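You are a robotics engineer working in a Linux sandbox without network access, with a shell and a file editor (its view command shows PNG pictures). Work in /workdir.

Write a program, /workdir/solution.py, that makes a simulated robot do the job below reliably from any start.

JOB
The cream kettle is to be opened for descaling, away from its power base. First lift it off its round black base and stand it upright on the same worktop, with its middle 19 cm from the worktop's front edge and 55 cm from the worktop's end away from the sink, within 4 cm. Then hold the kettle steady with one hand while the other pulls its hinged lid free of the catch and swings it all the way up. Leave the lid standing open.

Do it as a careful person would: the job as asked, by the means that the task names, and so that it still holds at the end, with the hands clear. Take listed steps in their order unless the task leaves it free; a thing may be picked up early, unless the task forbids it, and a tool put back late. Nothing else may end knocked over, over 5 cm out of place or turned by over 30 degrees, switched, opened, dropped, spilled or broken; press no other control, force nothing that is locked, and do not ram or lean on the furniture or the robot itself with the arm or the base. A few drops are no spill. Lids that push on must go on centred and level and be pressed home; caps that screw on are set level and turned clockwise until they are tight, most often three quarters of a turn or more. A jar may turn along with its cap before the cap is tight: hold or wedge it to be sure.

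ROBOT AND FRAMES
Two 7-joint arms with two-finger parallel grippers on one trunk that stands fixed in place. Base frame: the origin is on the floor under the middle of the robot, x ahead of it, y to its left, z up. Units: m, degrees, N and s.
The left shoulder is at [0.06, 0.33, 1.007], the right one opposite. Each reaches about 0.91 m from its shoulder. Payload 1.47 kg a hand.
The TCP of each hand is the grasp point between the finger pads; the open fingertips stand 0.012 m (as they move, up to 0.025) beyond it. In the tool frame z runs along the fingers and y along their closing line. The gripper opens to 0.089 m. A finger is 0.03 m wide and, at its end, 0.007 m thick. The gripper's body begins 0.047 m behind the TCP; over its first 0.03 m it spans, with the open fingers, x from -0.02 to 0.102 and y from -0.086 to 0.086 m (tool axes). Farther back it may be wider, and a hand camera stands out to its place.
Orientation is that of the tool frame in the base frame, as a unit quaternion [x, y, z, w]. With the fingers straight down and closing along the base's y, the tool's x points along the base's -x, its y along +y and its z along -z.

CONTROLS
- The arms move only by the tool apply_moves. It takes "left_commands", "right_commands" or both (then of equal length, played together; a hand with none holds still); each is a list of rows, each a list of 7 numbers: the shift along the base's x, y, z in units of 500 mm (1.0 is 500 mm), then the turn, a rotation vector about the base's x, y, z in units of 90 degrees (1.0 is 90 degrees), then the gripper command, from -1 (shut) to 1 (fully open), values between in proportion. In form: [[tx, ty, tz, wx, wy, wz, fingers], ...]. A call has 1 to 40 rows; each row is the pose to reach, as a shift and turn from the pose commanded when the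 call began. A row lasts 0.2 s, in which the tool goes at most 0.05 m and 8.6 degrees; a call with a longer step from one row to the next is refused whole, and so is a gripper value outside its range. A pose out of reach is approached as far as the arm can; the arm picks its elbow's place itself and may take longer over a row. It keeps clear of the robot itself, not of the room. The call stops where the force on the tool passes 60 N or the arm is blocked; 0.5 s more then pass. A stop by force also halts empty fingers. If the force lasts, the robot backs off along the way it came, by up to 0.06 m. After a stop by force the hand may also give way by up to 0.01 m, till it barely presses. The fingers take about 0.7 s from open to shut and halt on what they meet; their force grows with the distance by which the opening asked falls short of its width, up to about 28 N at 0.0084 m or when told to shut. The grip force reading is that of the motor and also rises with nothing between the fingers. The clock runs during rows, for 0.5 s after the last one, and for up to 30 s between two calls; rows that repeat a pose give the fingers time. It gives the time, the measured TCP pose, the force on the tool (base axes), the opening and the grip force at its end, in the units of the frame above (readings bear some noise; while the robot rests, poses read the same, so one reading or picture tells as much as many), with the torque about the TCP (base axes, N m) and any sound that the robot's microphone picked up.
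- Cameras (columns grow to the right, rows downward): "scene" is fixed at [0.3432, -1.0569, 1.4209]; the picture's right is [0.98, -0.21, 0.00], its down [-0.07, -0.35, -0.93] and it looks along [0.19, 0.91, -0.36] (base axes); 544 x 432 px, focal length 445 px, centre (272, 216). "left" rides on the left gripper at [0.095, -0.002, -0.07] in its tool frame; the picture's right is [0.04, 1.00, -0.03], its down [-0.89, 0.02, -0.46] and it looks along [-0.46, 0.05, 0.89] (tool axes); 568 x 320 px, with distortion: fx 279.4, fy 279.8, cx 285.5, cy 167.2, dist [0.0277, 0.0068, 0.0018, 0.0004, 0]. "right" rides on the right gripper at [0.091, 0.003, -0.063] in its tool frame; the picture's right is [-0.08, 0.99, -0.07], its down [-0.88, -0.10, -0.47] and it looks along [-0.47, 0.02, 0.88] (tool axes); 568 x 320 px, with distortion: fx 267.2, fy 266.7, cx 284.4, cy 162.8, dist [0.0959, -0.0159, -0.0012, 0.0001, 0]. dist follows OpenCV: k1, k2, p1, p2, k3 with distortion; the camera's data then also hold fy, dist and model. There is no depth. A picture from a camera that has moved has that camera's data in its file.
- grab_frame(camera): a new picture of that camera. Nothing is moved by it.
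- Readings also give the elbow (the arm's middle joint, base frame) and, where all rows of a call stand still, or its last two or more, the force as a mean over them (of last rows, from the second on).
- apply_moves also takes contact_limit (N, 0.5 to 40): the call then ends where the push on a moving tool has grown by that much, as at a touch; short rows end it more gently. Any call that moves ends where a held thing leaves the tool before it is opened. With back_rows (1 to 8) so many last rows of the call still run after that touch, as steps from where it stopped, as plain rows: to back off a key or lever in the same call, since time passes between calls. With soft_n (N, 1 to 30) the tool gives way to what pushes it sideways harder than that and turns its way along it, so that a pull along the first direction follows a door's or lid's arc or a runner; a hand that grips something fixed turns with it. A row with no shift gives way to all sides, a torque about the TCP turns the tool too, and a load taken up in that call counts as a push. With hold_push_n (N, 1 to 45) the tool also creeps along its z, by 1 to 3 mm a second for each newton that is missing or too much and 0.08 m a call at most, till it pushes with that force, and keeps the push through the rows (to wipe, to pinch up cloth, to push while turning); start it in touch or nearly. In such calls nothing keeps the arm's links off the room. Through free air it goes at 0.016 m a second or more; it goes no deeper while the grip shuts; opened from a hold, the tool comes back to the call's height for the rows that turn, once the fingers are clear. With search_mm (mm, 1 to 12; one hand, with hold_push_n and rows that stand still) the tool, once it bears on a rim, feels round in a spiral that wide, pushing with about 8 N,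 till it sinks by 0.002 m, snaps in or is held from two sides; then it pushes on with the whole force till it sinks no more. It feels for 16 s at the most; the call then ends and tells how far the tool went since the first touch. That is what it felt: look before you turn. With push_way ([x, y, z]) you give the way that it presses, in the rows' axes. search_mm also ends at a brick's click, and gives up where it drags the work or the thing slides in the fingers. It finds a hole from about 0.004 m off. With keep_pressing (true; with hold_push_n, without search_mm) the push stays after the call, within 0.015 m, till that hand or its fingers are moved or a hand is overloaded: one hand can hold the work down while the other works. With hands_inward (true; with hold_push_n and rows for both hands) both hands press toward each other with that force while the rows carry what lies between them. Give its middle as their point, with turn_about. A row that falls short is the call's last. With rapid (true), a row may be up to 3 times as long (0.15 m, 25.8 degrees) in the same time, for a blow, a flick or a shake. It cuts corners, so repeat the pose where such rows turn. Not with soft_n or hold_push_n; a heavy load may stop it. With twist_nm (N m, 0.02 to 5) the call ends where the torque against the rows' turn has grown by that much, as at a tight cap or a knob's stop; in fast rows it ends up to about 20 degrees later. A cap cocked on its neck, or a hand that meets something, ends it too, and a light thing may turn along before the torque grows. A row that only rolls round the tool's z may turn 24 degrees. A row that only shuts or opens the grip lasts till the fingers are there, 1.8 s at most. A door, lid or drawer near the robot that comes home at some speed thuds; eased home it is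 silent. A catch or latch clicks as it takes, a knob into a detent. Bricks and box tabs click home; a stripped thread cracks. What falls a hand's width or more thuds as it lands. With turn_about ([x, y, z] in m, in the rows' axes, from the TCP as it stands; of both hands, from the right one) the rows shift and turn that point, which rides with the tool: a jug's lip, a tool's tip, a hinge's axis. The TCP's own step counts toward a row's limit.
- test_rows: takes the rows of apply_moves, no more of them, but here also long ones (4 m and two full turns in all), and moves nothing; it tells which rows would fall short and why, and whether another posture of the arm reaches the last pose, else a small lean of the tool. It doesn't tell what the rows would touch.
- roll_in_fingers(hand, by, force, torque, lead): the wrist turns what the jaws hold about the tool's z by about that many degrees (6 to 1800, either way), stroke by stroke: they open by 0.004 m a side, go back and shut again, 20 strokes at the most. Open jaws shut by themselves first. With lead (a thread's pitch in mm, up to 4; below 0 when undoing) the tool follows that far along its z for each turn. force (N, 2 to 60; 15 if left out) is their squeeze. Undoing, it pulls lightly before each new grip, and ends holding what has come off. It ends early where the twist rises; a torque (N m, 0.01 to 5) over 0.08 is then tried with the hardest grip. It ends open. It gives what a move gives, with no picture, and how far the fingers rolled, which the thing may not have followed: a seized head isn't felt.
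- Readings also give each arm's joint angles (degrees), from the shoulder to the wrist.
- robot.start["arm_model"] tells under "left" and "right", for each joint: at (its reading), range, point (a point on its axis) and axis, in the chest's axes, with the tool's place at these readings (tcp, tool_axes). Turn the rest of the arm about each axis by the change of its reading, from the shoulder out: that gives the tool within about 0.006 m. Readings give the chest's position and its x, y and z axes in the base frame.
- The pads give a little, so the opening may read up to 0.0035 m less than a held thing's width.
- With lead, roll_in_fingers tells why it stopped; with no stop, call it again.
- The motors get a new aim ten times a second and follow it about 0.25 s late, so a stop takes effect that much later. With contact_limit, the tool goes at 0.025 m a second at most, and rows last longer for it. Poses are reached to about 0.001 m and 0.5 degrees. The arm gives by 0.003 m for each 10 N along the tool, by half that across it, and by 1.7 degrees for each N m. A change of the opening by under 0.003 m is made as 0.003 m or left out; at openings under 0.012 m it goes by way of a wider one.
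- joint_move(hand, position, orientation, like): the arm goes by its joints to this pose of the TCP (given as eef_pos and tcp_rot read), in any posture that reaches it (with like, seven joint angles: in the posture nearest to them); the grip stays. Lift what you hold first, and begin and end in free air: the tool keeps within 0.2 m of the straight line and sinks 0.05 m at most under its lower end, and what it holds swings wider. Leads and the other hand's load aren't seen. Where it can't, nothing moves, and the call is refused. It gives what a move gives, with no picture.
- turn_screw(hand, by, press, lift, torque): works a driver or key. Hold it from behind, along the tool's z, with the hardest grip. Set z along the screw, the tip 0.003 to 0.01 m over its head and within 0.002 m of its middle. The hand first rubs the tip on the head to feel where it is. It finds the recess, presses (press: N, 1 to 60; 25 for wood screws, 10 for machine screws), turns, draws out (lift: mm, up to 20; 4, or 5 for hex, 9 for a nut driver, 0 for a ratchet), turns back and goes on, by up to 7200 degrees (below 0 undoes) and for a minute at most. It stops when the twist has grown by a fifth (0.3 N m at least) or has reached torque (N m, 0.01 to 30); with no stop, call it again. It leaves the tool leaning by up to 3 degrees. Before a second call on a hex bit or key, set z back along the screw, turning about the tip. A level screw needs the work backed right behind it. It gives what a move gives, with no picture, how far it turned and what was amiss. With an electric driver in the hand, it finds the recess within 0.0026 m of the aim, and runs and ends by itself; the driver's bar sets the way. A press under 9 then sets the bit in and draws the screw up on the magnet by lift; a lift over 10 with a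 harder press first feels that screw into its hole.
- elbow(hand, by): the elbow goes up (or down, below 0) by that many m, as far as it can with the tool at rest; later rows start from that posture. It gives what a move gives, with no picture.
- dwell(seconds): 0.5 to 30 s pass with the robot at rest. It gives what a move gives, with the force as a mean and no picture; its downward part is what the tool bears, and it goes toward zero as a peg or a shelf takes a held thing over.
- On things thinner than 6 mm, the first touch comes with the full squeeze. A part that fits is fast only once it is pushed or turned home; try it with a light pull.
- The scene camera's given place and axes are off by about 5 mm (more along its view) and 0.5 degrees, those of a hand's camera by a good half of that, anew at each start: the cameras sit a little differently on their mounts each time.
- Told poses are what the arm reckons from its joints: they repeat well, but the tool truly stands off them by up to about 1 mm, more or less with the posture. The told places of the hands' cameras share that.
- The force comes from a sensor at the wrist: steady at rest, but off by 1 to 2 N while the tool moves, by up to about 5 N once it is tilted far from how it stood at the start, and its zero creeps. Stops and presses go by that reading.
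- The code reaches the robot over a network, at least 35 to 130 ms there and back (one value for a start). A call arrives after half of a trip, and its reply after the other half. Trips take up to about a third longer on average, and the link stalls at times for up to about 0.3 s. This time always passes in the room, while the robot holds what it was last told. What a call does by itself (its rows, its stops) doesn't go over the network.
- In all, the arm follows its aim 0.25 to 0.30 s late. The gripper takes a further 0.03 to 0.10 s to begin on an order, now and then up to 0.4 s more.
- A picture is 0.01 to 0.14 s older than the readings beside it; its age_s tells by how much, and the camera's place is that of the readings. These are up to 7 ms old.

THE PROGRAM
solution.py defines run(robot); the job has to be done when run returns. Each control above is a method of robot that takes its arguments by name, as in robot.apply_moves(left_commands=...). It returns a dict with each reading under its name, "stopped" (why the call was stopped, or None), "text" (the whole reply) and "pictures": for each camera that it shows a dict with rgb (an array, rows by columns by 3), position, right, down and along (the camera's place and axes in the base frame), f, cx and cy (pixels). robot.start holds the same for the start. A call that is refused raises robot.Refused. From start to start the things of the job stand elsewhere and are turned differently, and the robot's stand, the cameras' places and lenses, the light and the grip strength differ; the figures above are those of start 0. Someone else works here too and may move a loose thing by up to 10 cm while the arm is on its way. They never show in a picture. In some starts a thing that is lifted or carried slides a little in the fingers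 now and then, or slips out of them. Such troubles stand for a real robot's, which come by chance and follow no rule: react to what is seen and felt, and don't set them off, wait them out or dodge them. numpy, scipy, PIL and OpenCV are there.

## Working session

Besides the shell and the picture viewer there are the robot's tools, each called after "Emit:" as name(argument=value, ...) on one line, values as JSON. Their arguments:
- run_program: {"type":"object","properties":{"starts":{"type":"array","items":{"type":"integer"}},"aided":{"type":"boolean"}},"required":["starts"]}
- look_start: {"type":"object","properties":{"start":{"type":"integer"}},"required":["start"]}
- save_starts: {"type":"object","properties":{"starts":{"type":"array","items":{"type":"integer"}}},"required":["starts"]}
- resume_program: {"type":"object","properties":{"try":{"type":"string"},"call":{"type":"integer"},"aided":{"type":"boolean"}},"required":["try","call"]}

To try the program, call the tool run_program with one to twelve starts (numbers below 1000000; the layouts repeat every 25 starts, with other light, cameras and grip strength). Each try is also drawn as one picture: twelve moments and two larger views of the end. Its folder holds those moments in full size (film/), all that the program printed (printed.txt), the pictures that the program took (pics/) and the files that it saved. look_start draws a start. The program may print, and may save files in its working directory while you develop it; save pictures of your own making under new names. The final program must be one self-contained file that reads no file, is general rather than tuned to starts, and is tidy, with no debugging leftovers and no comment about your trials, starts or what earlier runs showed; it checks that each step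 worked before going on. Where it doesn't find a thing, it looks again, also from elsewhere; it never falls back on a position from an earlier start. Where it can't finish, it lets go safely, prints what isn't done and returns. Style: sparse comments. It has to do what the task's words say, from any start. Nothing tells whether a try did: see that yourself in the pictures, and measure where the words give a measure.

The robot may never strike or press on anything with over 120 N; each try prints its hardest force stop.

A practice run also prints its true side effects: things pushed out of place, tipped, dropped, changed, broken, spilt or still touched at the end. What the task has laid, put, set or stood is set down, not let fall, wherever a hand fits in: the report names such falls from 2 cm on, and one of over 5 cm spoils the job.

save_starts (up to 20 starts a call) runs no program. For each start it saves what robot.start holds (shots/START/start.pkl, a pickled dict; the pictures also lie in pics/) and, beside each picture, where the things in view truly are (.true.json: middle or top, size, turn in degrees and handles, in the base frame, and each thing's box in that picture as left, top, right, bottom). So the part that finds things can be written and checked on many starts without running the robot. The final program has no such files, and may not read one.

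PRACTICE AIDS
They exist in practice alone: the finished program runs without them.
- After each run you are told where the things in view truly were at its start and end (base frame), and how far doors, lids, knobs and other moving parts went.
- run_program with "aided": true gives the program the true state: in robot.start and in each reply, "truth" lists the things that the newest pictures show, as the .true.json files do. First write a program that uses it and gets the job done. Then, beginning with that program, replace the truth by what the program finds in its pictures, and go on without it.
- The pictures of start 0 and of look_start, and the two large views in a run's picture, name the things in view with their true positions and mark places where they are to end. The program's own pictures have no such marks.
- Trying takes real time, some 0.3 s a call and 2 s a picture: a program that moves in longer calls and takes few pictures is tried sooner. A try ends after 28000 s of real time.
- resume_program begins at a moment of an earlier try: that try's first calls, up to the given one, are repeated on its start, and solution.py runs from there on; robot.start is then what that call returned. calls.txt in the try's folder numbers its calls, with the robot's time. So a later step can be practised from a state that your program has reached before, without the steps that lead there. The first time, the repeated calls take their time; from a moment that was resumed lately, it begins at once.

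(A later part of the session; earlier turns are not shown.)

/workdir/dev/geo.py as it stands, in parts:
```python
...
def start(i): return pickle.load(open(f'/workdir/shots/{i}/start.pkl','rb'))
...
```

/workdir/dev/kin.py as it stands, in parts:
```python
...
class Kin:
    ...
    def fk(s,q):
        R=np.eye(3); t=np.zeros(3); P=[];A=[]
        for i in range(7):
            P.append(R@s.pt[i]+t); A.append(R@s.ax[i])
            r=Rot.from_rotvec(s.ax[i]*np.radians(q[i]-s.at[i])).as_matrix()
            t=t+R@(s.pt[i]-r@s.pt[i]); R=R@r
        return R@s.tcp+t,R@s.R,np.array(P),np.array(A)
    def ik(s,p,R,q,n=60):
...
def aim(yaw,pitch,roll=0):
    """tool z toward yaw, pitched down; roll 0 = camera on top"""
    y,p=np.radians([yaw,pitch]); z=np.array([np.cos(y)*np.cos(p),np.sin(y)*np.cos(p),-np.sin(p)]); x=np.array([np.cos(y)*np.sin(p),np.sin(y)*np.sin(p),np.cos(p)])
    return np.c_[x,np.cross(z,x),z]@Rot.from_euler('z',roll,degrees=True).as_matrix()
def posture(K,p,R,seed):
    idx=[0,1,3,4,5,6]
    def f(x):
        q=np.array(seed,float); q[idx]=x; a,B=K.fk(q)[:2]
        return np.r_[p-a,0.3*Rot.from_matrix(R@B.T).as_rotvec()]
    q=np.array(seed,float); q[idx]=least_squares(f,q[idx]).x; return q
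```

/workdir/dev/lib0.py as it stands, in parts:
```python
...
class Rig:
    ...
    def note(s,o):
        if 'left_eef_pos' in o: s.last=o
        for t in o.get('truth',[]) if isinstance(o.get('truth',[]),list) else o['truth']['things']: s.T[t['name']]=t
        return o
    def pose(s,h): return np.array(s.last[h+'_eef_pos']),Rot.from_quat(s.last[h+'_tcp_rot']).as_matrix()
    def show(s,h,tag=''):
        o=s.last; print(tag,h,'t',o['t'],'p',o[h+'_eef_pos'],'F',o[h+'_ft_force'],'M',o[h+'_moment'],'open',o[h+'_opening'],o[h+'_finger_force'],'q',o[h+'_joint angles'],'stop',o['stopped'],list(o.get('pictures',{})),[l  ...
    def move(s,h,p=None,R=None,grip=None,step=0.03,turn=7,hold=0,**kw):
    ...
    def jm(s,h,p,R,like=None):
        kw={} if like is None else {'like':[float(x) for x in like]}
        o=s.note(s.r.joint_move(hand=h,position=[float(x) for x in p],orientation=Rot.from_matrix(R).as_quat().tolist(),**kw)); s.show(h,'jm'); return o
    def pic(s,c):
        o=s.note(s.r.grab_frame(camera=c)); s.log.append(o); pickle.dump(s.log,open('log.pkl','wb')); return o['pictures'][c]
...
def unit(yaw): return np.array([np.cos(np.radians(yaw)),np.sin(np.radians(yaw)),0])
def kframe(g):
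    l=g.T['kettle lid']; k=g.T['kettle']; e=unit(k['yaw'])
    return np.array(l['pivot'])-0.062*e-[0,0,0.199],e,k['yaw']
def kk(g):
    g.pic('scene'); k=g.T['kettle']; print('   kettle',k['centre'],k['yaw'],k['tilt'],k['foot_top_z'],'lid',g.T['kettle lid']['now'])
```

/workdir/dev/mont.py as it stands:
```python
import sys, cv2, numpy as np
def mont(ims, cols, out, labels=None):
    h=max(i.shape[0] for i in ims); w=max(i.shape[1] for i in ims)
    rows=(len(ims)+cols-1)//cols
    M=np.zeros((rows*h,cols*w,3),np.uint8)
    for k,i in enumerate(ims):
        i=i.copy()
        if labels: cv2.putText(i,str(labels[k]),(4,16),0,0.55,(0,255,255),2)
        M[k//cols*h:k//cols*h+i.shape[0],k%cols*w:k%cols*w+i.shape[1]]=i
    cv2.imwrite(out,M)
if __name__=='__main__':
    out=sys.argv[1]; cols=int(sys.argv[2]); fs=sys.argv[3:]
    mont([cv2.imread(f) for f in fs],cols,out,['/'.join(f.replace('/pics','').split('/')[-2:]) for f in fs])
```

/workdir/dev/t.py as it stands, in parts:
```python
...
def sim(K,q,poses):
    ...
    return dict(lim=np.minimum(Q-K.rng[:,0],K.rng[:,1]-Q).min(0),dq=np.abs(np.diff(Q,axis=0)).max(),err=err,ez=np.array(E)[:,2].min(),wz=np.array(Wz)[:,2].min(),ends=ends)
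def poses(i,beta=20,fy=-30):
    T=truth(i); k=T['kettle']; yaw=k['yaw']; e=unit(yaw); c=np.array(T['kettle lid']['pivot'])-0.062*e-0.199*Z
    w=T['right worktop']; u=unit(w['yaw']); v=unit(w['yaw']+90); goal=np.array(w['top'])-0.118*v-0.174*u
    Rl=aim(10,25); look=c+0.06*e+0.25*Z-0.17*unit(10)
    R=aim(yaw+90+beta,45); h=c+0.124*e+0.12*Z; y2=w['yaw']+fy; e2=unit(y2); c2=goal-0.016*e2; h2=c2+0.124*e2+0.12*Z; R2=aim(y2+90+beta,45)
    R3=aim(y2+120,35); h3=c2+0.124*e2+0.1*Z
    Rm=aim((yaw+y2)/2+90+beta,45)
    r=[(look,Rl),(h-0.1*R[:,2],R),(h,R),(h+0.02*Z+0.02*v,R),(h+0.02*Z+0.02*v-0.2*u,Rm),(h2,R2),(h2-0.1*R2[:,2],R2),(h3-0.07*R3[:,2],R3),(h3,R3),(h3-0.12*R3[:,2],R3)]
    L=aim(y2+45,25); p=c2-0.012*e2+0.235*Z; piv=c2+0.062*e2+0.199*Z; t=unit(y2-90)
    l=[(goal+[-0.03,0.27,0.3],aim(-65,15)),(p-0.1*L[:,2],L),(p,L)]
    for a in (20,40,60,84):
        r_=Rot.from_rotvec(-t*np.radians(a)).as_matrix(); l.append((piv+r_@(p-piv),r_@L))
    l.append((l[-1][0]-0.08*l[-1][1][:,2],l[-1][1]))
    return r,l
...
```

```bash
cd /workdir && python3 - <<'E'
src=open('dev/t.py').read().split("for h,seeds in")[0]
exec(src)
h='right'
for seed in [[70,-50,-55,130,-60,40,30],[50,-50,-40,130,-60,40,30],[-110,50,125,130,-60,40,30],[-130,50,140,130,-60,40,30]]:
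    out=[]
    for i in range(15):
        K=Kin(start(i),h); P=poses(i)[0]; q=posture(K,np.array([0.45,-0.33,1.27]),aim(5,35),seed); out.append(sim(K,q,P)); out[-1]['q0']=q
    print(h,seed,'lim',np.min([o['lim'] for o in out],0),'err %.3f'%max(o['err'] for o in out),'q0',out[0]['q0'])
    print('   dq',np.array([o['dq'] for o in out]),'ez',100*np.array([o['ez'] for o in out]),'wz',100*np.array([o['wz'] for o in out]))
    print('   lim1',np.array([o['lim'][0] for o in out]))
    for k in (2,4,5,8): print('      ',k,out[0]['ends'][k],out[5]['ends'][k],out[11]['ends'][k])
E
```

```text
right [70, -50, -55, 130, -60, 40, 30] lim [ 0. 47. 58. 31. 86. 94. 63.] err 0.001 q0 [ 63. -67. -55. 137. -74.  30.  33.]
   dq [ 7.  5.  4.  5.  6.  4. 14.  6.  8.  7.  6. 10.  7.  5.  9.] ez [112. 116. 116. 116. 116. 115. 116. 116. 112. 113. 116. 112. 115. 115. 116.] wz [116. 118. 116. 117. 117. 118. 116. 116. 118. 116. 117. 117. 117. 116. 115.]
   lim1 [38. 24. 39. 33. 24. 50. 13. 20. 24. 33. 30. 14. 21. 43.  0.]
       2 [107. -68. -84. 100. -59.  48. -12.] [ 84. -45. -79. 123. -71.  33.  34.] [130. -68. -91.  77. -57.  50. -16.]
       4 [ 137.  -44. -102.   94.  -75.   42.   45.] [125. -25. -97. 108. -70.  42.  66.] [ 161.  -54. -112.   68.  -73.   47.   35.]
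       5 [118. -15. -63. 124. -66.  62. 101.] [108. -16. -50. 127. -64.  66. 102.] [150. -12. -96. 116. -65.  57.  95.]
       8 [115. -20. -61. 134. -87.  57. 109.] [106. -21. -49. 137. -83.  61. 110.] [135. -10. -84. 126. -84.  45. 106.]
right [50, -50, -40, 130, -60, 40, 30] lim [15. 41. 67. 32. 83. 91. 62.] err 0.000 q0 [ 68. -66. -40. 129. -64.  56.  33.]
   dq [6. 5. 5. 5. 6. 4. 6. 6. 7. 6. 5. 7. 7. 4. 9.] ez [110. 116. 115. 116. 116. 112. 116. 117. 111. 112. 114. 111. 113. 114. 116.] wz [116. 118. 116. 117. 117. 118. 116. 116. 118. 116. 117. 117. 117. 117. 117.]
   lim1 [39. 27. 40. 35. 26. 51. 17. 22. 25. 35. 32. 15. 23. 46. 18.]
       2 [107. -73. -81.  99. -64.  51. -10.] [ 87. -56. -76. 123. -80.  43.  37.] [130. -70. -89.  77. -60.  52. -15.]
       4 [136. -50. -96.  93. -81.  47.  46.] [124. -36. -89. 108. -80.  52.  69.] [ 160.  -56. -108.   68.  -77.   49.   35.]
       5 [127. -21. -69. 124. -71.  68. 102.] [119. -21. -58. 126. -68.  71. 104.] [149. -18. -92. 115. -70.  62.  97.]
       8 [122. -25. -65. 134. -90.  63. 109.] [116. -26. -56. 137. -86.  66. 110.] [138. -17. -84. 126. -89.  52. 106.]
right [-110, 50, 125, 130, -60, 40, 30] lim [48. 49. 25. 31. 86. 94. 63.] err 0.000 q0 [-117.   66.  125.  137.  -74.   30.   33.]
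   dq [ 7.  5.  4.  5.  6.  4. 14.  6.  8.  7.  6. 10.  7.  5.  9.] ez [112. 116. 116. 116. 116. 115. 116. 116. 112. 113. 116. 112. 115. 115. 116.] wz [116. 118. 116. 117. 117. 118. 116. 116. 118. 116. 117. 117. 117. 116. 115.]
   lim1 [54. 57. 53. 54. 58. 48. 56. 58. 58. 53. 58. 58. 58. 48. 55.]
       2 [-73.  68.  96. 100. -59.  48. -12.] [-96.  45. 101. 123. -71.  33.  34.] [-50.  68.  89.  77. -57.  50. -16.]
       4 [-43.  44.  78.  94. -75.  42.  45.] [-55.  25.  83. 108. -70.  42.  66.] [-19.  54.  68.  68. -73.  47.  35.]
       5 [-62.  15. 117. 124. -66.  62. 101.] [-72.  16. 130. 126. -64.  66. 102.] [-30.  12.  84. 116. -65.  57.  95.]
       8 [-65.  20. 119. 134. -87.  57. 109.] [-74.  21. 131. 137. -83.  61. 110.] [-45.  10.  96. 126. -84.  45. 106.]
right [-130, 50, 140, 130, -60, 40, 30] lim [55. 43. 31. 32. 83. 91. 62.] err 0.000 q0 [-112.   66.  140.  129.  -64.   56.   33.]
   dq [6. 5. 5. 5. 6. 4. 6. 6. 7. 6. 5. 7. 7. 4. 9.] ez [110. 116. 115. 116. 116. 112. 116. 117. 111. 112. 114. 111. 113. 114. 116.] wz [116. 118. 116. 117. 117. 118. 116. 116. 118. 116. 117. 117. 117. 117. 117.]
   lim1 [60. 63. 59. 61. 63. 55. 62. 63. 63. 60. 63. 63. 63. 55. 62.]
       2 [-73.  73.  99.  99. -64.  51. -10.] [-93.  56. 104. 123. -80.  43.  37.] [-50.  70.  91.  77. -60.  52. -15.]
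       4 [-44.  50.  84.  93. -81.  47.  46.] [-56.  36.  91. 108. -80.  52.  69.] [-20.  56.  72.  68. -77.  49.  35.]
       5 [-53.  21. 111. 124. -71.  68. 102.] [-61.  21. 122. 126. -68.  71. 104.] [-31.  18.  88. 115. -70.  62.  97.]
       8 [-58.  25. 115. 134. -90.  63. 109.] [-64.  26. 124. 137. -86.  66. 110.] [-42.  17.  96. 126. -89.  52. 106.]
```

```bash
cd /workdir && python3 - <<'E'
src=open('dev/t.py').read().split("for h,seeds in")[0]
exec(src)
h='right'
def setel(K,q,z):
    p,R=K.fk(q)[:2]
    def f(x):
        a,B,P,_=K.fk(x); return np.r_[p-a,0.3*Rot.from_matrix(R@B.T).as_rotvec(),0.1*(P[3][2]-z),1e-6*(x-q)]
    return least_squares(f,q).x
for seed,z in [([40,-50,-25,130,-40,40,30],None),([40,-50,-30,130,-40,40,30],1.18),([40,-50,-30,130,-40,40,30],1.22)]:
    out=[]
    for i in range(15):
        K=Kin(start(i),h); P=poses(i)[0]; q=posture(K,np.array([0.45,-0.33,1.27]),aim(5,35),seed); q1=sim(K,q,P[:2])['ends'][-1]; e1=K.fk(q1)[2][3][2]
        if z: q1=setel(K,q1,z)
        out.append(sim(K,q1,P[2:])); out[-1]['q0']=q; out[-1]['e1']=e1
    print(h,seed,z,'lim',np.min([o['lim'] for o in out],0),'err %.3f'%max(o['err'] for o in out),'q0',out[0]['q0'])
    print('   dq',np.array([o['dq'] for o in out]),'ez',100*np.array([o['ez'] for o in out]),'e1',100*np.array([o['e1'] for o in out]))
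    print('   lim1',np.array([o['lim'][0] for o in out]),'q2 end',np.array([o['ends'][3][1] for o in out]))
E
```

```text
right [40, -50, -25, 130, -40, 40, 30] None lim [  0.  55.  45.  35. 103. 104.  73.] err 0.002 q0 [ 49. -59. -25. 130. -46.  55.  29.]
   dq [12.  8.  9.  9. 11. 11. 15. 11.  8.  7.  8. 10. 10.  8.  9.] ez [115. 123. 120. 121. 119. 119. 124. 122. 115. 117. 119. 114. 118. 120. 123.] e1 [116. 127. 122. 123. 124. 123. 129. 125. 117. 118. 121. 118. 120. 124. 129.]
   lim1 [ 0.  0.  0.  0.  0.  0. 15.  0.  0.  0.  0.  0.  0.  0.  0.] q2 end [26.  5. 26. 17. 15. 34. 30.  5. 12. 22.  8. -3. 12. 25. 25.]
right [40, -50, -30, 130, -40, 40, 30] 1.18 lim [ 0. 56. 47. 37. 74. 81. 63.] err 0.001 q0 [ 70. -68. -30. 128. -64.  69.  38.]
   dq [ 8.  4.  4.  4.  4.  4.  4.  5.  8.  7.  5. 10. 10.  4.  4.] ez [117. 117. 118. 118. 117. 118. 116. 116. 116. 117. 116. 114. 116. 118. 117.] e1 [110. 119. 114. 115. 117. 115. 122. 117. 112. 111. 114. 112. 113. 116. 123.]
   lim1 [ 0. 28. 39. 34. 26. 51. 17. 23.  0.  0. 30.  0.  0. 44. 15.] q2 end [ 22. -25. -19. -13. -19. -20. -43. -20.   9.  21. -10.  -3.  18. -18. -35.]
right [40, -50, -30, 130, -40, 40, 30] 1.22 lim [ 0. 60. 29. 35. 81. 91. 63.] err 0.002 q0 [ 70. -68. -30. 128. -64.  69.  38.]
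   dq [ 8.  5.  9.  9. 11.  9.  4. 11.  8.  7.  8. 10. 10.  7.  5.] ez [120. 122. 120. 121. 119. 122. 121. 120. 119. 121. 120. 117. 120. 122. 122.] e1 [110. 119. 114. 115. 117. 115. 122. 117. 112. 111. 114. 112. 113. 116. 123.]
   lim1 [ 0. 26.  0.  0.  0. 47. 18.  0.  0.  0.  0.  0.  0. 42. 18.] q2 end [ 12. -10.  27.  19.  21. -15. -31.  11.   6.  10.   6.  -3.   9. -11. -21.]
```

```bash
cd /workdir && cat > dev/m1.py <<'E'
FOOT=np.array([[0,0,0.08],[0.048,-0.083,0.016],[0.059,-0.102,0.018],[0.1,0,0.012],[0.125,0,0.014]])
def plan(a,b,obs,n=14):
    a,b=np.array(a),np.array(b); S=np.array([1,1,0.0025])
    def gaps(P):
        c,s=np.cos(np.radians(P[:,2:])),np.sin(np.radians(P[:,2:]))
        xy=np.stack([P[:,:1]+c*FOOT[:,0]-s*FOOT[:,1],P[:,1:2]+s*FOOT[:,0]+c*FOOT[:,1]],-1)
        return np.linalg.norm(xy[:,:,None]-obs[:,:2],axis=-1)-FOOT[:,2,None]-obs[:,2]
    def f(x):
        P=np.vstack([a,x.reshape(-1,3)/S]); M=np.vstack([P[1:],(P[1:]+P[:-1])/2])
        return np.r_[(np.diff(P,axis=0)*S).ravel(),2*np.minimum(gaps(M)-0.035,0).ravel(),(P[-1]-b)*S*[10,10,2]]
    t=np.linspace(0,1,n+1)[1:,None]; x=a+(b-a)*np.c_[t**4,t,t]
    P=np.vstack([a,least_squares(f,(x*S).ravel()).x.reshape(-1,3)/S]); print('gaps',(gaps(P).min((1,2))*1000).round(),'end',P[-1]-b)
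    return P
def run(robot):
    g=Rig(robot); K={h:Kin(robot.start,h) for h in ('left','right')}; show=g.show; g.show=lambda h,t='':show(h,t) if g.last['stopped'] else None
    def brief(tag,h='right'):
        o=g.last; print(tag,o['t'],'z',o[h+'_eef_pos'][2],o[h+'_ft_force'],o[h+'_moment'],o[h+'_opening'],o[h+'_finger_force'])
    w=g.T['right worktop']; u=unit(w['yaw']); v=unit(w['yaw']+90); goal=np.array(w['top'])-0.118*v-0.174*u
    p,R=np.array([0.45,0.3,1.25]),aim(-60,20); g.jm('left',p,R,posture(K['left'],p,R,[20,-30,-30,130,60,60,-60])); g.pic('left')
    p,R=np.array([0.45,-0.33,1.27]),aim(10,30); g.jm('right',p,R,posture(K['right'],p,R,[70,-50,-55,130,-60,40,30])); g.pic('right')
    g.pic('scene'); c,e,yaw=kframe(g)
    R=aim(yaw+110,45); h=c+0.1235*e+0.12*Z-0.005*R[:,2]
    g.move('right',h-0.15*R[:,2]+0.04*Z,aim(yaw+110,35)); g.pic('right'); g.pic('left'); c,e,yaw=kframe(g)
    R=aim(yaw+110,45); h=c+0.1235*e+0.12*Z-0.005*R[:,2]
    g.move('right',h-0.08*R[:,2],R,grip=0.1); g.pic('right'); c1,e,yaw=kframe(g)
    if np.linalg.norm(c1-c)>0.003:
        print('MOVED',c1-c); c=c1; R=aim(yaw+110,45); h=c+0.1235*e+0.12*Z-0.005*R[:,2]; g.move('right',h-0.08*R[:,2],R); g.pic('right')
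    g.move('right',h,R,contact_limit=4); brief('in'); g.pic('left')
    mugs={}
    for o in g.log[-4:]:
        for t in o['truth']:
            if t['name']=='mug': mugs[tuple(t['centre'])]=t
    obs=np.array([[*(np.array(t['centre'])+d*unit(t['yaw']))[:2],r] for t in mugs.values() for d,r in[(0,0.039),(0.066,0.011)]]).reshape(-1,3)
    g.move('right',grip=-1,hold=3); brief('shut')
    g.move('right',h+0.022*Z,R,step=0.003,hold=3); brief('up'); kk(g); g.pic('left')
    yaw2=w['yaw']-30; c2=goal-0.016*unit(yaw2)
    P=plan([*c[:2],yaw],[*c2[:2],yaw2],obs)
    for seg in (P[1:5],P[5:10],P[10:]):
        p0,R0=g.pose('right'); rows=[]
        for x,y,a in seg:
            R=aim(a+110,45); h=np.array([x,y,c[2]+0.142])+0.1235*unit(a)-0.005*R[:,2]
            r=np.array([*((h-p0)/0.5),*(Rot.from_matrix(R@R0.T).as_rotvec(degrees=True)/90),-1]); l=rows[-1] if rows else np.r_[np.zeros(6),-1]
            rows+=[l+(r-l)*k/3 for k in (1,2,3)]
        g.note(robot.apply_moves(right_commands=np.array(rows).tolist())); g.show('right'); brief('carry'); g.pic('left'); k=g.T['kettle']; print('    ',round(k['yaw']-a),k['tilt'],round(k['foot_top_z'][0]-goal[2],3))
    g.move('right',h-0.05*Z,R,step=0.003,contact_limit=9); brief('down')
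    g.move('right',grip=0.1,hold=3); brief('open'); p,R=g.pose('right')
    g.move('right',p-0.13*R[:,2],R); g.pic('right'); g.pic('left'); kk(g)
    c,e,yaw=kframe(g); t=unit(yaw-90)
    R=aim(yaw+120,35); h=c+0.1245*e+0.1*Z-0.005*R[:,2]
    g.move('right',h-0.08*R[:,2],R); g.pic('right')
    g.move('right',h,R,contact_limit=4)
    g.move('right',grip=-1,hold=3); brief('hold')
    knob=c-0.012*e+0.222*Z; L=aim(yaw+45,25); p=knob+0.011*Z-0.012*L[:,2]
    g.move('left',p-0.12*L[:,2],L); g.pic('left')
    g.move('left',p-0.06*L[:,2],L); g.pic('left')
    c,e,yaw=kframe(g); t=unit(yaw-90); knob=c-0.012*e+0.222*Z; piv=c+0.062*e+0.199*Z;  p=knob+0.011*Z-0.012*L[:,2]
    g.move('left',p,L,grip=0.1,contact_limit=4)
    g.move('left',grip=-1,hold=3); brief('knob','left'); out=[]
    for a in [1.5,1.5,1.5,1.5,4,20,20,20,10,4]:
        p,_=g.pose('left'); n=int(np.ceil(a/2))
        o=g.note(robot.apply_moves(left_commands=[[0,0,0,*(-t*a*k/n/90).tolist(),-1] for k in range(1,n+1)],turn_about=(piv-p).tolist())); g.show('left')
        out.append(round(float(np.linalg.norm(o['left_ft_force'])),1))
    print(out); brief('swung','left'); g.pic('scene')
    g.move('left',grip=-0.1,hold=3)
    p,L=g.pose('left'); g.move('left',p-0.07*L[:,2],L,step=0.01); g.pic('left')
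    g.move('right',grip=0.1,hold=3); p,R=g.pose('right'); g.move('right',p-0.1*R[:,2],R); g.pic('right')
    g.move('left',c+0.3*Z+0.17*t-0.06*e,aim(yaw+70,10),grip=1); g.pic('left')
    g.move('right',p-0.12*R[:,2]+0.07*Z,aim(yaw+120,5),grip=1); g.pic('right'); kk(g)
    print(g.last['right_joint angles'],g.last['left_joint angles'])
E
cat dev/kin.py dev/lib0.py dev/m1.py > solution.py
```

```text
(no output)
```

Emit:
run_program(starts=[11,5,6], aided=true)

```text
start 11: the program crashed; ended at 31 s after 27 calls; force stops 0; side effects: none; picture: runs/008_start11/film.png
truly, at the start (base frame, m): kettle middle [0.764, -0.197, 1.023], turned -70.0 degrees; right worktop top [0.681, -0.054, 0.909], turned -88.0 degrees; kettle lid middle [0.755, -0.17, 1.124], turned to -0.0 degrees (shut 0.0, open 82.0); mug middle [0.47, -0.28, 0.957], turned 20.0 degrees
truly, at the end (base frame, m): kettle middle [0.764, -0.197, 1.023], turned -70.0 degrees; right worktop top [0.681, -0.054, 0.909], turned -88.0 degrees; kettle lid middle [0.755, -0.17, 1.124], turned to -0.0 degrees (shut 0.0, open 82.0); kettle switch middle [0.682, -0.252, 0.947], turned to 0.0 degrees (shut 0.0, open 14.0); kettle base middle [0.751, -0.164, 0.921], turned -72.0 degrees; mug middle [0.47, -0.28, 0.957], turned 20.0 degrees; mug middle [0.57, -0.08, 0.957], turned 111.0 degrees; top drawer middle [0.62, -0.113, 0.786], slid to 0.0 (shut 0.0, open 0.475)
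truly, parts that move: kettle lid turns from 0 (shut) to 82 (open) degrees: -0 at the start, -0 to -0 on the way, -0 at the end; kettle switch turns from 0 (shut) to 14 (open) degrees: 0 at the start, 0 to 0 on the way, 0 at the end; top drawer slides from 0 (shut) to 475 (open) mm: 0 at the start, 0 to 0 on the way, 0 at the end
in 14.7 z 1.1906 [-0.2, 0.7, 0.6] [-0.1, 0.03, -0.09] 0.0486 0.0
shut 16.8 z 1.1903 [0.0, -0.2, 0.0] [0.02, 0.0, 0.03] 0.0 19.2
up 30.1 z 1.1352 [-0.1, 0.0, 0.0] [0.0, 0.01, 0.0] 0.0 19.7
   kettle [0.764, -0.197, 1.023] -70.0 0 [0.925, 1.121] lid -0.0
gaps [84. 74. 68. 62. 42. 35. 34. 37. 41. 49. 40. 39. 33. 34. 33.] end [ 0.0002  0.0003 -1.2187]
carry 31.2 z 1.1323 [1.0, 0.2, 0.0] [-0.02, 0.09, 0.05] 0.0 19.3
     13 0 0.016
Traceback (most recent call last):
  File "solution.py", line 110, in run
    g.note(robot.apply_moves(right_commands=np.array(rows).tolist())); g.show('right'); brief('carry'); g.pic('left'); k=g.T['kettle']; print('    ',round(k['yaw']-a),k['tilt'],round(k['foot_top_z'][0]-goal[2],3))
           ~~~~~~~~~~~~~~~~~^^^^^^^^^^^^^^^^^^^^^^^^^^^^^^^^^^^^^^^^
Refused: row 1 steps farther than a row can; nothing moved

start 5: the program ran to its end; ended at 83 s after 60 calls; force stops 0; side effects: none; picture: runs/008_start5/film.png
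truly, at the start (base frame, m): kettle middle [0.658, -0.278, 1.028], turned -103.0 degrees; right worktop top [0.614, -0.127, 0.914], turned -95.0 degrees; kettle lid middle [0.664, -0.251, 1.128], turned to -0.0 degrees (shut 0.0, open 82.0); mug middle [0.392, -0.28, 0.961], turned 117.0 degrees
truly, at the end (base frame, m): kettle middle [0.541, -0.047, 1.012], turned -158.0 degrees; right worktop top [0.614, -0.127, 0.914], turned -95.0 degrees; kettle lid middle [0.567, -0.036, 1.115], turned to 2.9 degrees (shut 0.0, open 82.0); kettle switch middle [0.482, 0.034, 0.936], turned to 0.0 degrees (shut 0.0, open 14.0); mug middle [0.392, -0.28, 0.961], turned 117.0 degrees; kettle base middle [0.675, -0.205, 0.925], turned -105.0 degrees; sponge middle [0.813, 0.074, 0.93]; mug middle [0.479, -0.439, 0.961], turned 57.0 degrees
truly, parts that move: kettle lid turns from 0 (shut) to 82 (open) degrees: -0 at the start, -0 to 30.6 on the way, 2.9 at the end; kettle switch turns from 0 (shut) to 14 (open) degrees: 0 at the start, 0 to 0 on the way, 0 at the end; tap spout turns from 0 (shut) to 60 (open) degrees: 0 at the start, 0 to 0 on the way, 0 at the end
in 19.2 z 1.0526 [0.2, 0.0, -0.1] [-0.01, 0.02, 0.0] 0.0488 0.1
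shut 21.9 z 1.0525 [-1.0, -2.2, 0.1] [-0.98, -0.03, -0.02] 0.0232 27.5
up 24.8 z 1.0739 [-0.1, 0.1, -11.0] [-1.08, 0.16, 0.01] 0.024 28.2
   kettle [0.662, -0.278, 1.041] -108.0 11 [0.926, 1.156] lid -0.0
gaps [ 80.  90.  88.  91.  97. 108. 119. 116. 117. 123. 133. 146. 155. 167. 182.] end [ 0.0001 -0.0002  0.386 ]
carry 29.5 z 1.0761 [-0.9, -0.3, -4.3] [-0.42, -0.11, 0.04] 0.0228 27.8
     -26 9 0.012
carry 34.0 z 1.0733 [0.3, 0.2, -7.4] [-0.46, 0.17, -0.05] 0.0228 28.0
     -37 2 0.021
carry 37.2 z 1.0749 [0.4, -0.9, -5.9] [-0.31, 0.07, -0.11] 0.0228 27.8
     -45 10 -0.006
down 38.8 z 1.068 [-2.0, 0.3, -3.8] [-0.26, 0.02, 0.08] 0.0228 27.9
open 40.4 z 1.0669 [-0.4, 0.1, -0.2] [-0.04, -0.05, 0.01] 0.0484 0.1
   kettle [0.545, -0.041, 1.012] -168.0 0 [0.914, 1.109] lid -0.0
hold 45.6 z 1.0971 [-2.4, -0.1, 2.2] [-0.05, 0.01, -0.05] 0.0 21.9
move left t 47.0 p [0.4876, 0.257, 1.2411] F [0.1, -0.8, -0.1] M [0.04, -0.04, 0.04] open 0.0888 0.1 q [26.2, -24.9, -36.2, 116.5, 55.2, 76.0, -91.3] stop stopped in row 3 (right hand): the held thing left the tool; the commanded pose is now the measured one [] []
knob 55.5 z 1.154 [2.7, 1.3, -0.1] [0.0, 0.06, -0.02] 0.0236 27.5
 left t 64.5 p [0.5451, -0.0276, 1.1993] F [0.3, -0.5, -0.5] M [0.01, 0.01, -0.03] open 0.0 21.5 q [70.4, 25.7, -70.1, 72.7, 66.3, 94.2, -129.1] stop stopped in row 7 (left hand): the held thing left the tool; the commanded pose is now the measured one [] []
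[4.5, 9.4, 9.9, 11.0, 12.8, 2.8, 0.8, 0.9, 1.2, 0.6]
swung 70.7 z 1.2027 [0.2, -0.6, 0.0] [0.07, 0.0, 0.01] 0.0 21.1
   kettle [0.541, -0.047, 1.012] -158.0 0 [0.914, 1.109] lid 2.9
[93.2, 87.3, -142.7, 101.9, -104.3, -94.5, 175.1] [141.4, -21.6, -138.7, 85.0, 65.2, 90.4, -101.7]

start 6: the program ran to its end; ended at 88 s after 64 calls; force stops 0; side effects: none; picture: runs/008_start6/film.png
truly, at the start (base frame, m): kettle middle [0.719, -0.248, 1.015], turned -119.0 degrees; right worktop top [0.684, -0.089, 0.901], turned -96.0 degrees; kettle lid middle [0.733, -0.224, 1.116], turned to -0.0 degrees (shut 0.0, open 82.0); mug middle [0.445, -0.372, 0.948], turned 7.0 degrees; mug middle [0.532, -0.234, 0.948], turned 89.0 degrees
truly, at the end (base frame, m): kettle middle [0.628, -0.041, 0.999], turned -144.0 degrees; kettle lid middle [0.65, -0.025, 1.102], turned to 2.8 degrees (shut 0.0, open 82.0); kettle switch middle [0.551, 0.023, 0.923], turned to 0.0 degrees (shut 0.0, open 14.0); mug middle [0.532, -0.234, 0.948], turned 89.0 degrees; mug middle [0.445, -0.372, 0.948], turned 7.0 degrees; sponge middle [0.849, 0.176, 0.917]; kettle base middle [0.749, -0.171, 0.912], turned -122.0 degrees
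truly, parts that move: kettle lid turns from 0 (shut) to 82 (open) degrees: -0 at the start, -0 to 70.7 on the way, 2.8 at the end; kettle switch turns from 0 (shut) to 14 (open) degrees: 0 at the start, 0 to 0 on the way, 0 at the end
in 15.9 z 1.04 [0.3, -0.2, 0.2] [0.02, 0.05, 0.02] 0.0488 0.1
shut 17.9 z 1.0401 [-0.6, -0.4, 0.3] [-0.81, 0.16, -0.02] 0.024 27.5
up 21.5 z 1.0633 [0.2, 0.1, -13.0] [-1.27, 0.44, -0.03] 0.0288 28.0
   kettle [0.706, -0.245, 1.028] -111.0 9 [0.912, 1.144] lid -0.0
gaps [ 29.  35.  39.  35.  39.  43.  42.  43.  40.  47.  62.  81. 103. 127. 151.] end [ 0.0001 -0.0002  0.1083]
carry 25.3 z 1.0628 [0.7, 0.1, -11.1] [-0.87, 0.54, 0.04] 0.0244 28.1
     -8 9 0.011
carry 29.2 z 1.0619 [0.3, -0.3, -9.1] [-0.78, 0.62, -0.04] 0.0232 28.1
     -21 5 0.02
carry 30.4 z 1.0615 [-0.2, -0.2, -9.8] [-0.58, 0.53, 0.02] 0.0228 27.6
     -20 14 -0.009
down 36.9 z 1.05 [-1.2, -0.6, -4.3] [-0.42, -0.01, -0.07] 0.0228 27.5
open 40.5 z 1.0484 [0.2, -0.1, 0.3] [0.02, 0.06, 0.0] 0.0492 0.0
   kettle [0.628, -0.039, 0.999] -144.0 0 [0.901, 1.097] lid -0.0
hold 46.8 z 1.107 [0.0, -0.2, 0.4] [0.04, 0.04, 0.03] 0.0 22.6
knob 57.6 z 1.1389 [-1.1, 0.7, 0.7] [0.06, 0.04, -0.13] 0.0236 27.9
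[3.9, 0.9, 2.3, 0.3, 1.7, 3.2, 3.5, 2.3, 8.4, 8.4]
swung 75.7 z 1.1905 [7.1, 0.5, 4.5] [-0.38, 1.18, 0.13] 0.0236 27.6
   kettle [0.628, -0.041, 0.999] -144.0 0 [0.901, 1.097] lid 2.8
[-95.8, -87.4, 33.5, 96.0, -99.4, -94.7, 175.5] [-54.3, 103.0, 125.4, 107.2, -61.0, 54.7, -26.0]
```

```bash
cd /workdir && python3 dev/mont.py dev/a.png 4 $(ls runs/008_start11/film/*.png | sed -n '3p;6p;8p;10p') $(ls runs/008_start5/film/*.png | sed -n '2p;4p;5p;8p')
```

```text
(no output)
```

View /workdir/dev/a.png

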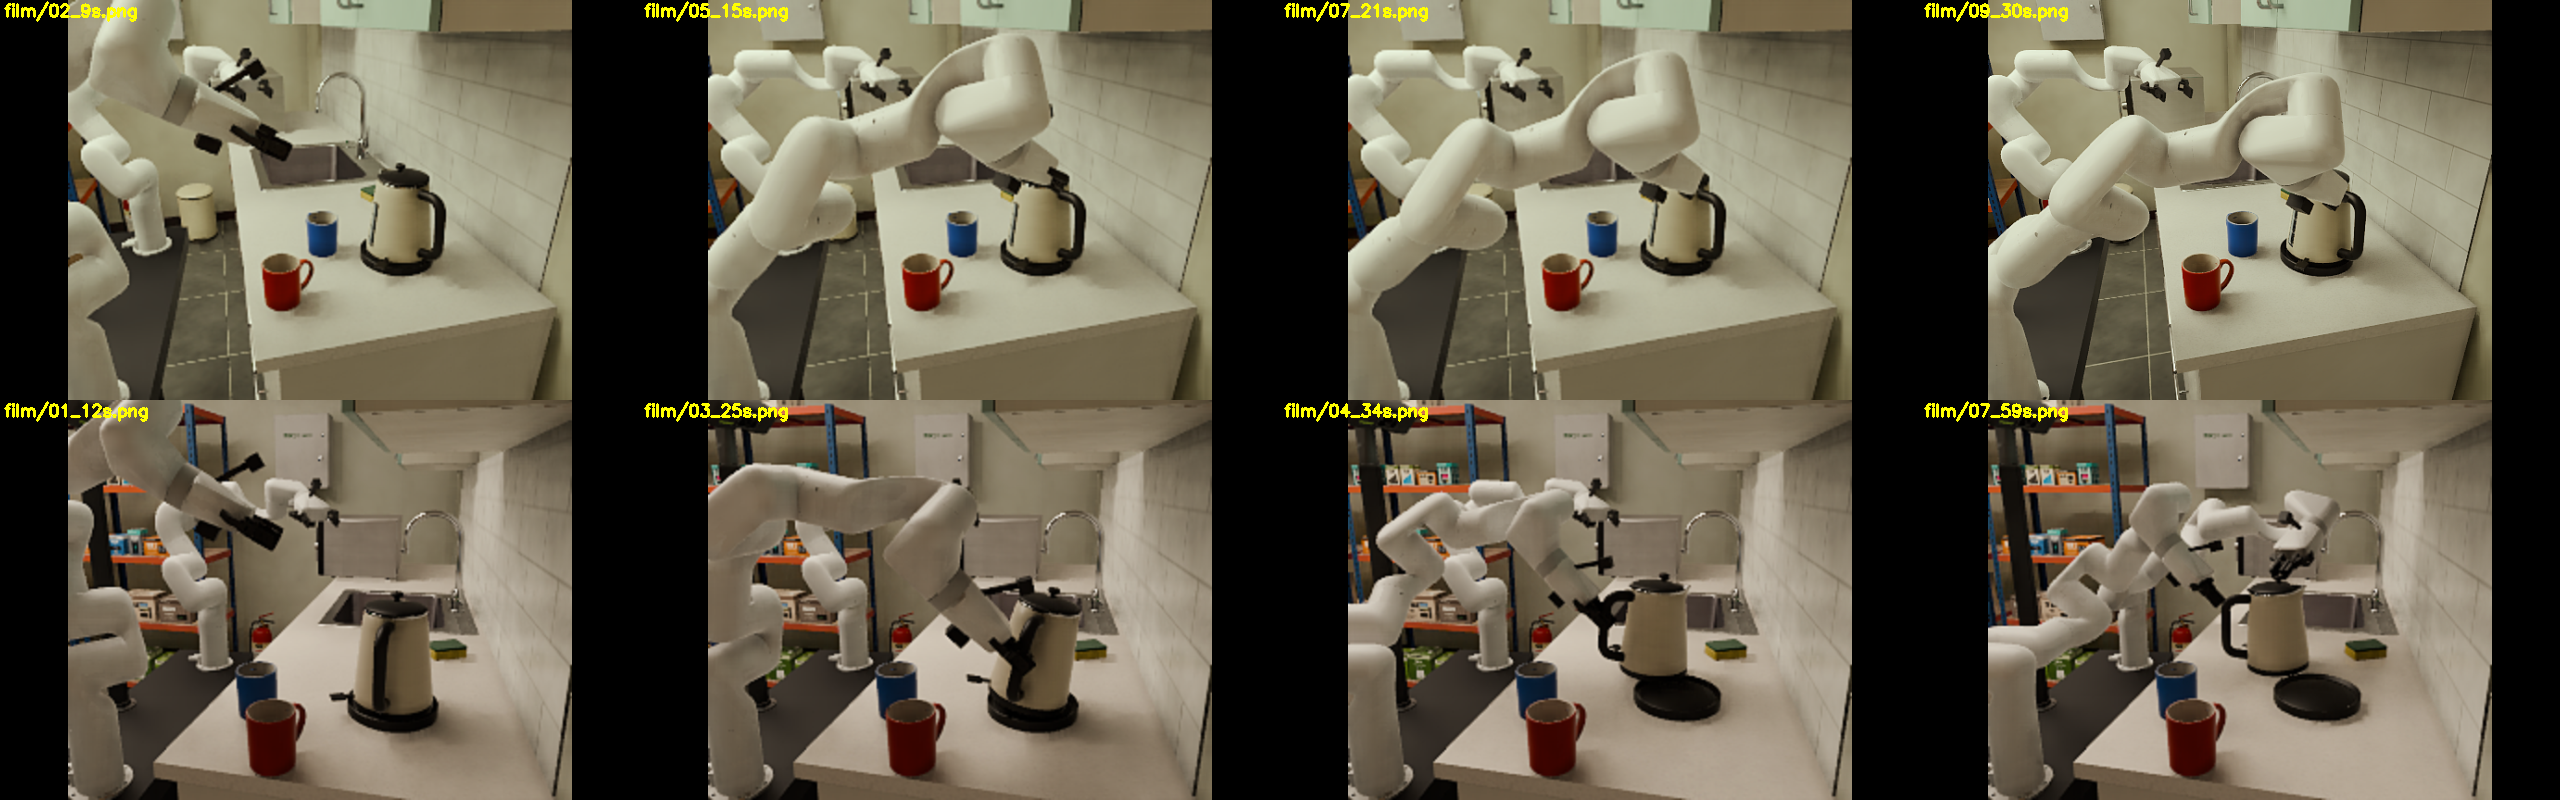

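```bash
cd /workdir && cat > dev/m2.py <<'E'
def run(robot):
    g=Rig(robot); g.show=lambda *a:None; g.grip['right']=0.2
    for pitch,zz,gr in [(45,0.12,0.2),(45,0.12,-0.1),(45,0.13,-0.1),(35,0.125,-0.1),(45,0.12,-0.3)]:
      for name in ('in','fwd'):
        g.pic('scene'); c,e,yaw=kframe(g); t=unit(yaw-90); A=np.array([e,t,Z])
        R=aim(yaw+90,pitch); h=c+0.124*e+zz*Z-0.005*R[:,2]; d={'in':-e,'fwd':-t}[name]
        g.move('right',h+0.03*t+0.003*e,R,grip=gr); g.move('right',h-0.003*d,R,step=0.005,hold=3)
        F0,M0=np.array(g.last['right_ft_force']),np.array(g.last['right_moment'])
        for k in range(16):
            o=g.note(robot.apply_moves(right_commands=[[*(d*0.001/0.5).tolist(),0,0,0,gr]]*3))
            F,M=o['right_ft_force']-F0,o['right_moment']-M0
            if np.linalg.norm(F)>1.5: break
        print(pitch,zz,gr,name,'at',(A@(g.pose('right')[0]-h)*1000).round(1),'F',(A@F).round(1),'r',(A@np.cross(F,M)/(F@F)*1000).round())
        g.move('right',h+0.03*t+0.003*e,R,step=0.01)
E
cat dev/kin.py dev/lib0.py dev/m2.py > solution.py
```

```text
(no output)
```

Emit:
resume_program(try="004_start0", call=27, aided=true)

```text
start 0: the program ran to its end; ended at 174 s after 107 calls; force stops 0; side effects: the hand isn't clear of kettle; picture: runs/009_start0/film.png
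truly, at the start (base frame, m): kettle middle [0.686, -0.264, 1.02], turned -73.0 degrees; right worktop top [0.644, -0.116, 0.906], turned -93.0 degrees; kettle lid middle [0.679, -0.237, 1.121], turned to -0.0 degrees (shut 0.0, open 82.0); mug middle [0.529, -0.324, 0.953], turned 19.0 degrees; mug middle [0.511, -0.197, 0.953], turned 134.0 degrees
truly, at the end (base frame, m): kettle middle [0.531, 0.059, 1.004], turned -105.0 degrees; right worktop top [0.644, -0.116, 0.906], turned -93.0 degrees; kettle lid middle [0.539, 0.086, 1.105], turned to -0.0 degrees (shut 0.0, open 82.0); kettle switch middle [0.431, 0.062, 0.928], turned to 0.0 degrees (shut 0.0, open 14.0); mug middle [0.511, -0.197, 0.953], turned 134.0 degrees; mug middle [0.527, -0.318, 0.953], turned 29.0 degrees; kettle base middle [0.678, -0.234, 0.917], turned -74.0 degrees; second drawer middle [0.578, -0.168, 0.637], slid to 0.0 (shut 0.0, open 0.475); sponge middle [0.834, 0.199, 0.922]
truly, parts that move: kettle lid turns from 0 (shut) to 82 (open) degrees: -0 at the start, -0 to -0 on the way, -0 at the end; kettle switch turns from 0 (shut) to 14 (open) degrees: 0 at the start, 0 to 0 on the way, 0 at the end; second drawer slides from 0 (shut) to 475 (open) mm: 0 at the start, 0 to 0 on the way, 0 at the end
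45 0.12 0.2 in at [ 1.5 -0.6 -0. ] F [2.6 0.2 0.2] r [-6. 43. 33.]
45 0.12 0.2 fwd at [-0.3  0.3 -0.7] F [1.3 1.8 0. ] r [-78.  54.  50.]
45 0.12 -0.1 in at [-2.5 -0.4 -0. ] F [2.8 1.2 0.5] r [-25.  43.  39.]
45 0.12 -0.1 fwd at [-0.1 -2.6 -0. ] F [1.4 1.3 0.1] r [-66.  72.  18.]
45 0.13 -0.1 in at [-5.1  0.4  0.5] F [1.4 0.9 0.2] r [-37.  51.  42.]
45 0.13 -0.1 fwd at [ 0.2 -7.   0.2] F [1.5 2.  0.3] r [-45.  28.  37.]
35 0.125 -0.1 in at [-7.6  0.2 -0.5] F [2.8 0.8 0.5] r [-22.  50.  38.]
35 0.125 -0.1 fwd at [-0.3 -8.2  0.2] F [ 0.9  1.5 -0.2] r [-75.  44.  14.]
45 0.12 -0.3 in at [ 1.7 -0.5  0.9] F [ 1.6 -0.2  0.4] r [-6.  6. 30.]
45 0.12 -0.3 fwd at [-0.3 -5.4  0.7] F [0.6 1.9 0.5] r [-35.   6.  24.]
```

```bash
cd /workdir && cat > dev/m2.py <<'E'
def run(robot):
    g=Rig(robot); g.show=lambda *a:None; g.grip['right']=0.2
    for pitch,zz,d in [(30,0.13,0),(40,0.13,-0.005),(40,0.13,0),(40,0.13,0.005),(47,0.13,0)]:
        g.pic('scene'); c,e,yaw=kframe(g); t=unit(yaw-90)
        R=aim(yaw+90,pitch); h=c+0.1235*e+zz*Z-0.005*R[:,2]-d*t
        g.move('right',h+0.03*t+0.002*e,R,grip=-0.1); g.move('right',h,R,step=0.005)
        g.move('right',grip=-1,hold=3); g.move('right',h+0.035*Z,R,step=0.002,hold=2); g.pic('scene')
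        knob=np.array(g.T['kettle lid']['handles'][0]); L=aim(-70,45)
        out=[(round(float(np.array(g.last['right_moment'])@t),2),g.last['right_opening'],g.T['kettle']['tilt'])]
        g.move('left',knob+0.06*Z-0.015*L[:,2],L,grip=-1); g.move('left',knob+0.022*Z-0.009*L[:,2],L,contact_limit=1.5)
        for k in range(8):
            o=g.note(robot.apply_moves(left_commands=[[0,0,-0.0025/0.5,0,0,0,-1]]*3))
            out.append((round(float(np.array(o['right_moment'])@t),2),o['right_opening']))
        g.pic('scene'); print(pitch,zz,d,out,g.T['kettle']['tilt'])
        g.move('left',knob+0.06*Z-0.015*L[:,2],L)
        g.move('right',h-0.005*Z,R,step=0.003,contact_limit=9); g.move('right',grip=-0.1,hold=3)
        g.move('right',h+0.03*t+0.003*e,R,step=0.01)
E
cat dev/kin.py dev/lib0.py dev/m2.py > solution.py
```

```text
(no output)
```

Emit:
resume_program(try="004_start0", call=27, aided=true)

```text
start 0: the program ran to its end; ended at 204 s after 105 calls; force stops 0; side effects: the hand isn't clear of kettle; picture: runs/010_start0/film.png
truly, at the start (base frame, m): kettle middle [0.686, -0.264, 1.02], turned -73.0 degrees; right worktop top [0.644, -0.116, 0.906], turned -93.0 degrees; kettle lid middle [0.679, -0.237, 1.121], turned to -0.0 degrees (shut 0.0, open 82.0); mug middle [0.529, -0.324, 0.953], turned 19.0 degrees; mug middle [0.511, -0.197, 0.953], turned 134.0 degrees
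truly, at the end (base frame, m): kettle middle [0.519, 0.064, 1.004], turned -102.0 degrees; right worktop top [0.644, -0.116, 0.906], turned -93.0 degrees; kettle lid middle [0.526, 0.091, 1.105], turned to -0.0 degrees (shut 0.0, open 82.0); kettle switch middle [0.42, 0.06, 0.928], turned to 0.0 degrees (shut 0.0, open 14.0); mug middle [0.511, -0.197, 0.953], turned 134.0 degrees; mug middle [0.527, -0.318, 0.953], turned 29.0 degrees; kettle base middle [0.678, -0.234, 0.917], turned -74.0 degrees; second drawer middle [0.578, -0.168, 0.637], slid to 0.0 (shut 0.0, open 0.475); sponge middle [0.834, 0.199, 0.922]
truly, parts that move: kettle lid turns from 0 (shut) to 82 (open) degrees: -0 at the start, -0 to -0 on the way, -0 at the end; kettle switch turns from 0 (shut) to 14 (open) degrees: 0 at the start, 0 to 0 on the way, 0 at the end; second drawer slides from 0 (shut) to 475 (open) mm: 0 at the start, 0 to 0 on the way, 0 at the end
30 0.13 0 [(1.44, 0.0276, 3), (1.4, 0.0288), (1.39, 0.0288), (1.49, 0.0288), (1.49, 0.0291), (1.51, 0.0301), (1.55, 0.0304), (1.57, 0.0313), (1.59, 0.0316)] 9
40 0.13 -0.005 [(1.46, 0.0267, 1), (1.44, 0.0276), (1.47, 0.0276), (1.54, 0.0279), (1.57, 0.0285), (1.57, 0.0291), (1.58, 0.0295), (1.6, 0.0301), (1.6, 0.0307)] 7
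40 0.13 0 [(1.46, 0.0264, 1), (1.42, 0.0273), (1.5, 0.0273), (1.55, 0.0276), (1.59, 0.0285), (1.58, 0.0288), (1.6, 0.0291), (1.67, 0.0295), (1.83, 0.0295)] 7
40 0.13 0.005 [(1.44, 0.0264, 1), (1.48, 0.0267), (1.6, 0.0267), (1.7, 0.0267), (1.79, 0.0273), (1.88, 0.0273), (2.01, 0.0276), (2.14, 0.0279), (2.18, 0.0285)] 6
47 0.13 0 [(1.51, 0.0245, 2), (1.57, 0.0245), (1.67, 0.0248), (1.59, 0.0257), (1.76, 0.0257), (1.78, 0.026), (1.84, 0.026), (2.0, 0.0264), (2.03, 0.0267)] 3
```

```bash
cd /workdir && python3 - <<'E'
src=open('dev/t.py').read().split("for h,seeds in")[0]
src=src.replace("beta=20,fy=-30","beta=0,fy=-25").replace("R3=aim(y2+120,35)","R3=aim(y2+110,28)").replace("r=[(look,Rl),","r=[(h-0.15*R[:,2]+0.04*Z,aim(yaw+90,35)),").replace("0.12*Z","0.13*Z")
exec(src)
h='right'
K=Kin(start(0),h)
for q3 in (-30,-40,-50):
    q0,e=K.ik(np.array([0.45,-0.33,1.27]),aim(5,32),[25-q3*0.8,-60,q3,135,-60,40,30]); print(q0.round(1).tolist(),e,K.fk(q0)[2][3]*100)
    out=[]
    for i in range(15):
        out.append(sim(K,q0,poses(i)[0]))
    print('lim',np.min([o['lim'] for o in out],0),'err %.3f'%max(o['err'] for o in out))
    print('   dq',np.array([o['dq'] for o in out]),'ez',100*np.array([o['ez'] for o in out]),'wz',100*min([o['wz'] for o in out]))
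    print('   lim1',np.array([o['lim'][0] for o in out]),'q2 end',np.array([o['ends'][5][1] for o in out]))
K=Kin(start(0),'left'); print(posture(K,np.array([0.45,0.3,1.25]),aim(-60,20),[20,-30,-30,130,60,60,-60]).round(1).tolist())
E
```

```text
[48.9, -61.0, -25.4, 132.8, -49.7, 52.2, 31.1] 8.66384137594961e-05 [ -8. -52. 119.]
lim [ 0. 55. 37. 35. 92. 88. 55.] err 0.003
   dq [ 8. 15. 12. 11. 15.  5.  5. 15. 10.  8.  7. 13. 10.  5.  5.] ez [119. 120. 120. 120. 119. 120. 120. 120. 120. 119. 120. 118. 120. 120. 120.] wz 113.56965823949928
   lim1 [ 0.  0.  0.  0.  0. 78. 99.  0.  0.  0.  0.  0.  0. 83. 94.] q2 end [ -0.  16.   5.  -6.  -2.  -4.  13.  -8.  -9.  -7.  -8. -17.  -7.   1.   8.]
[52.0, -62.2, -26.1, 132.4, -52.4, 54.4, 32.8] 2.1928557478820157e-06 [ -7. -53. 119.]
lim [ 0. 54. 42. 35. 90. 88. 55.] err 0.003
   dq [ 8. 11.  9.  9. 12.  5.  5. 11. 10.  9.  8. 13. 10.  5.  5.] ez [119. 120. 119. 119. 119. 119. 120. 119. 119. 119. 119. 117. 119. 119. 120.] wz 112.68441133677818
   lim1 [ 0.  3.  0.  0.  0. 69. 93.  0.  0.  0.  0.  0.  0. 74. 88.] q2 end [ -1.  31.   7.  -7.  -2.  -4.  13.  -8. -10.  -8. -10. -17.  -7.   1.   8.]
[54.4, -63.2, -26.6, 132.2, -54.5, 56.2, 34.1] 3.152898482918779e-07 [ -6. -54. 118.]
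lim [ 0. 53. 46. 35. 80. 87. 55.] err 0.003
   dq [ 9. 14.  9.  9. 12.  5.  5. 11. 11. 12.  9. 13. 10.  5.  5.] ez [118. 119. 119. 119. 119. 119. 120. 119. 118. 118. 119. 117. 119. 119. 119.] wz 111.39836434400617
   lim1 [28.  7.  0.  0.  0. 58. 88.  0.  0.  0.  0.  0.  0. 66. 83.] q2 end [ -2.  38.   9.  -8.  -2.  -5.  14.  -8. -12. -10. -11. -17.  -8.   1.   8.]
[16.0, -37.9, -30.0, 126.2, 51.4, 68.5, -84.2]
```

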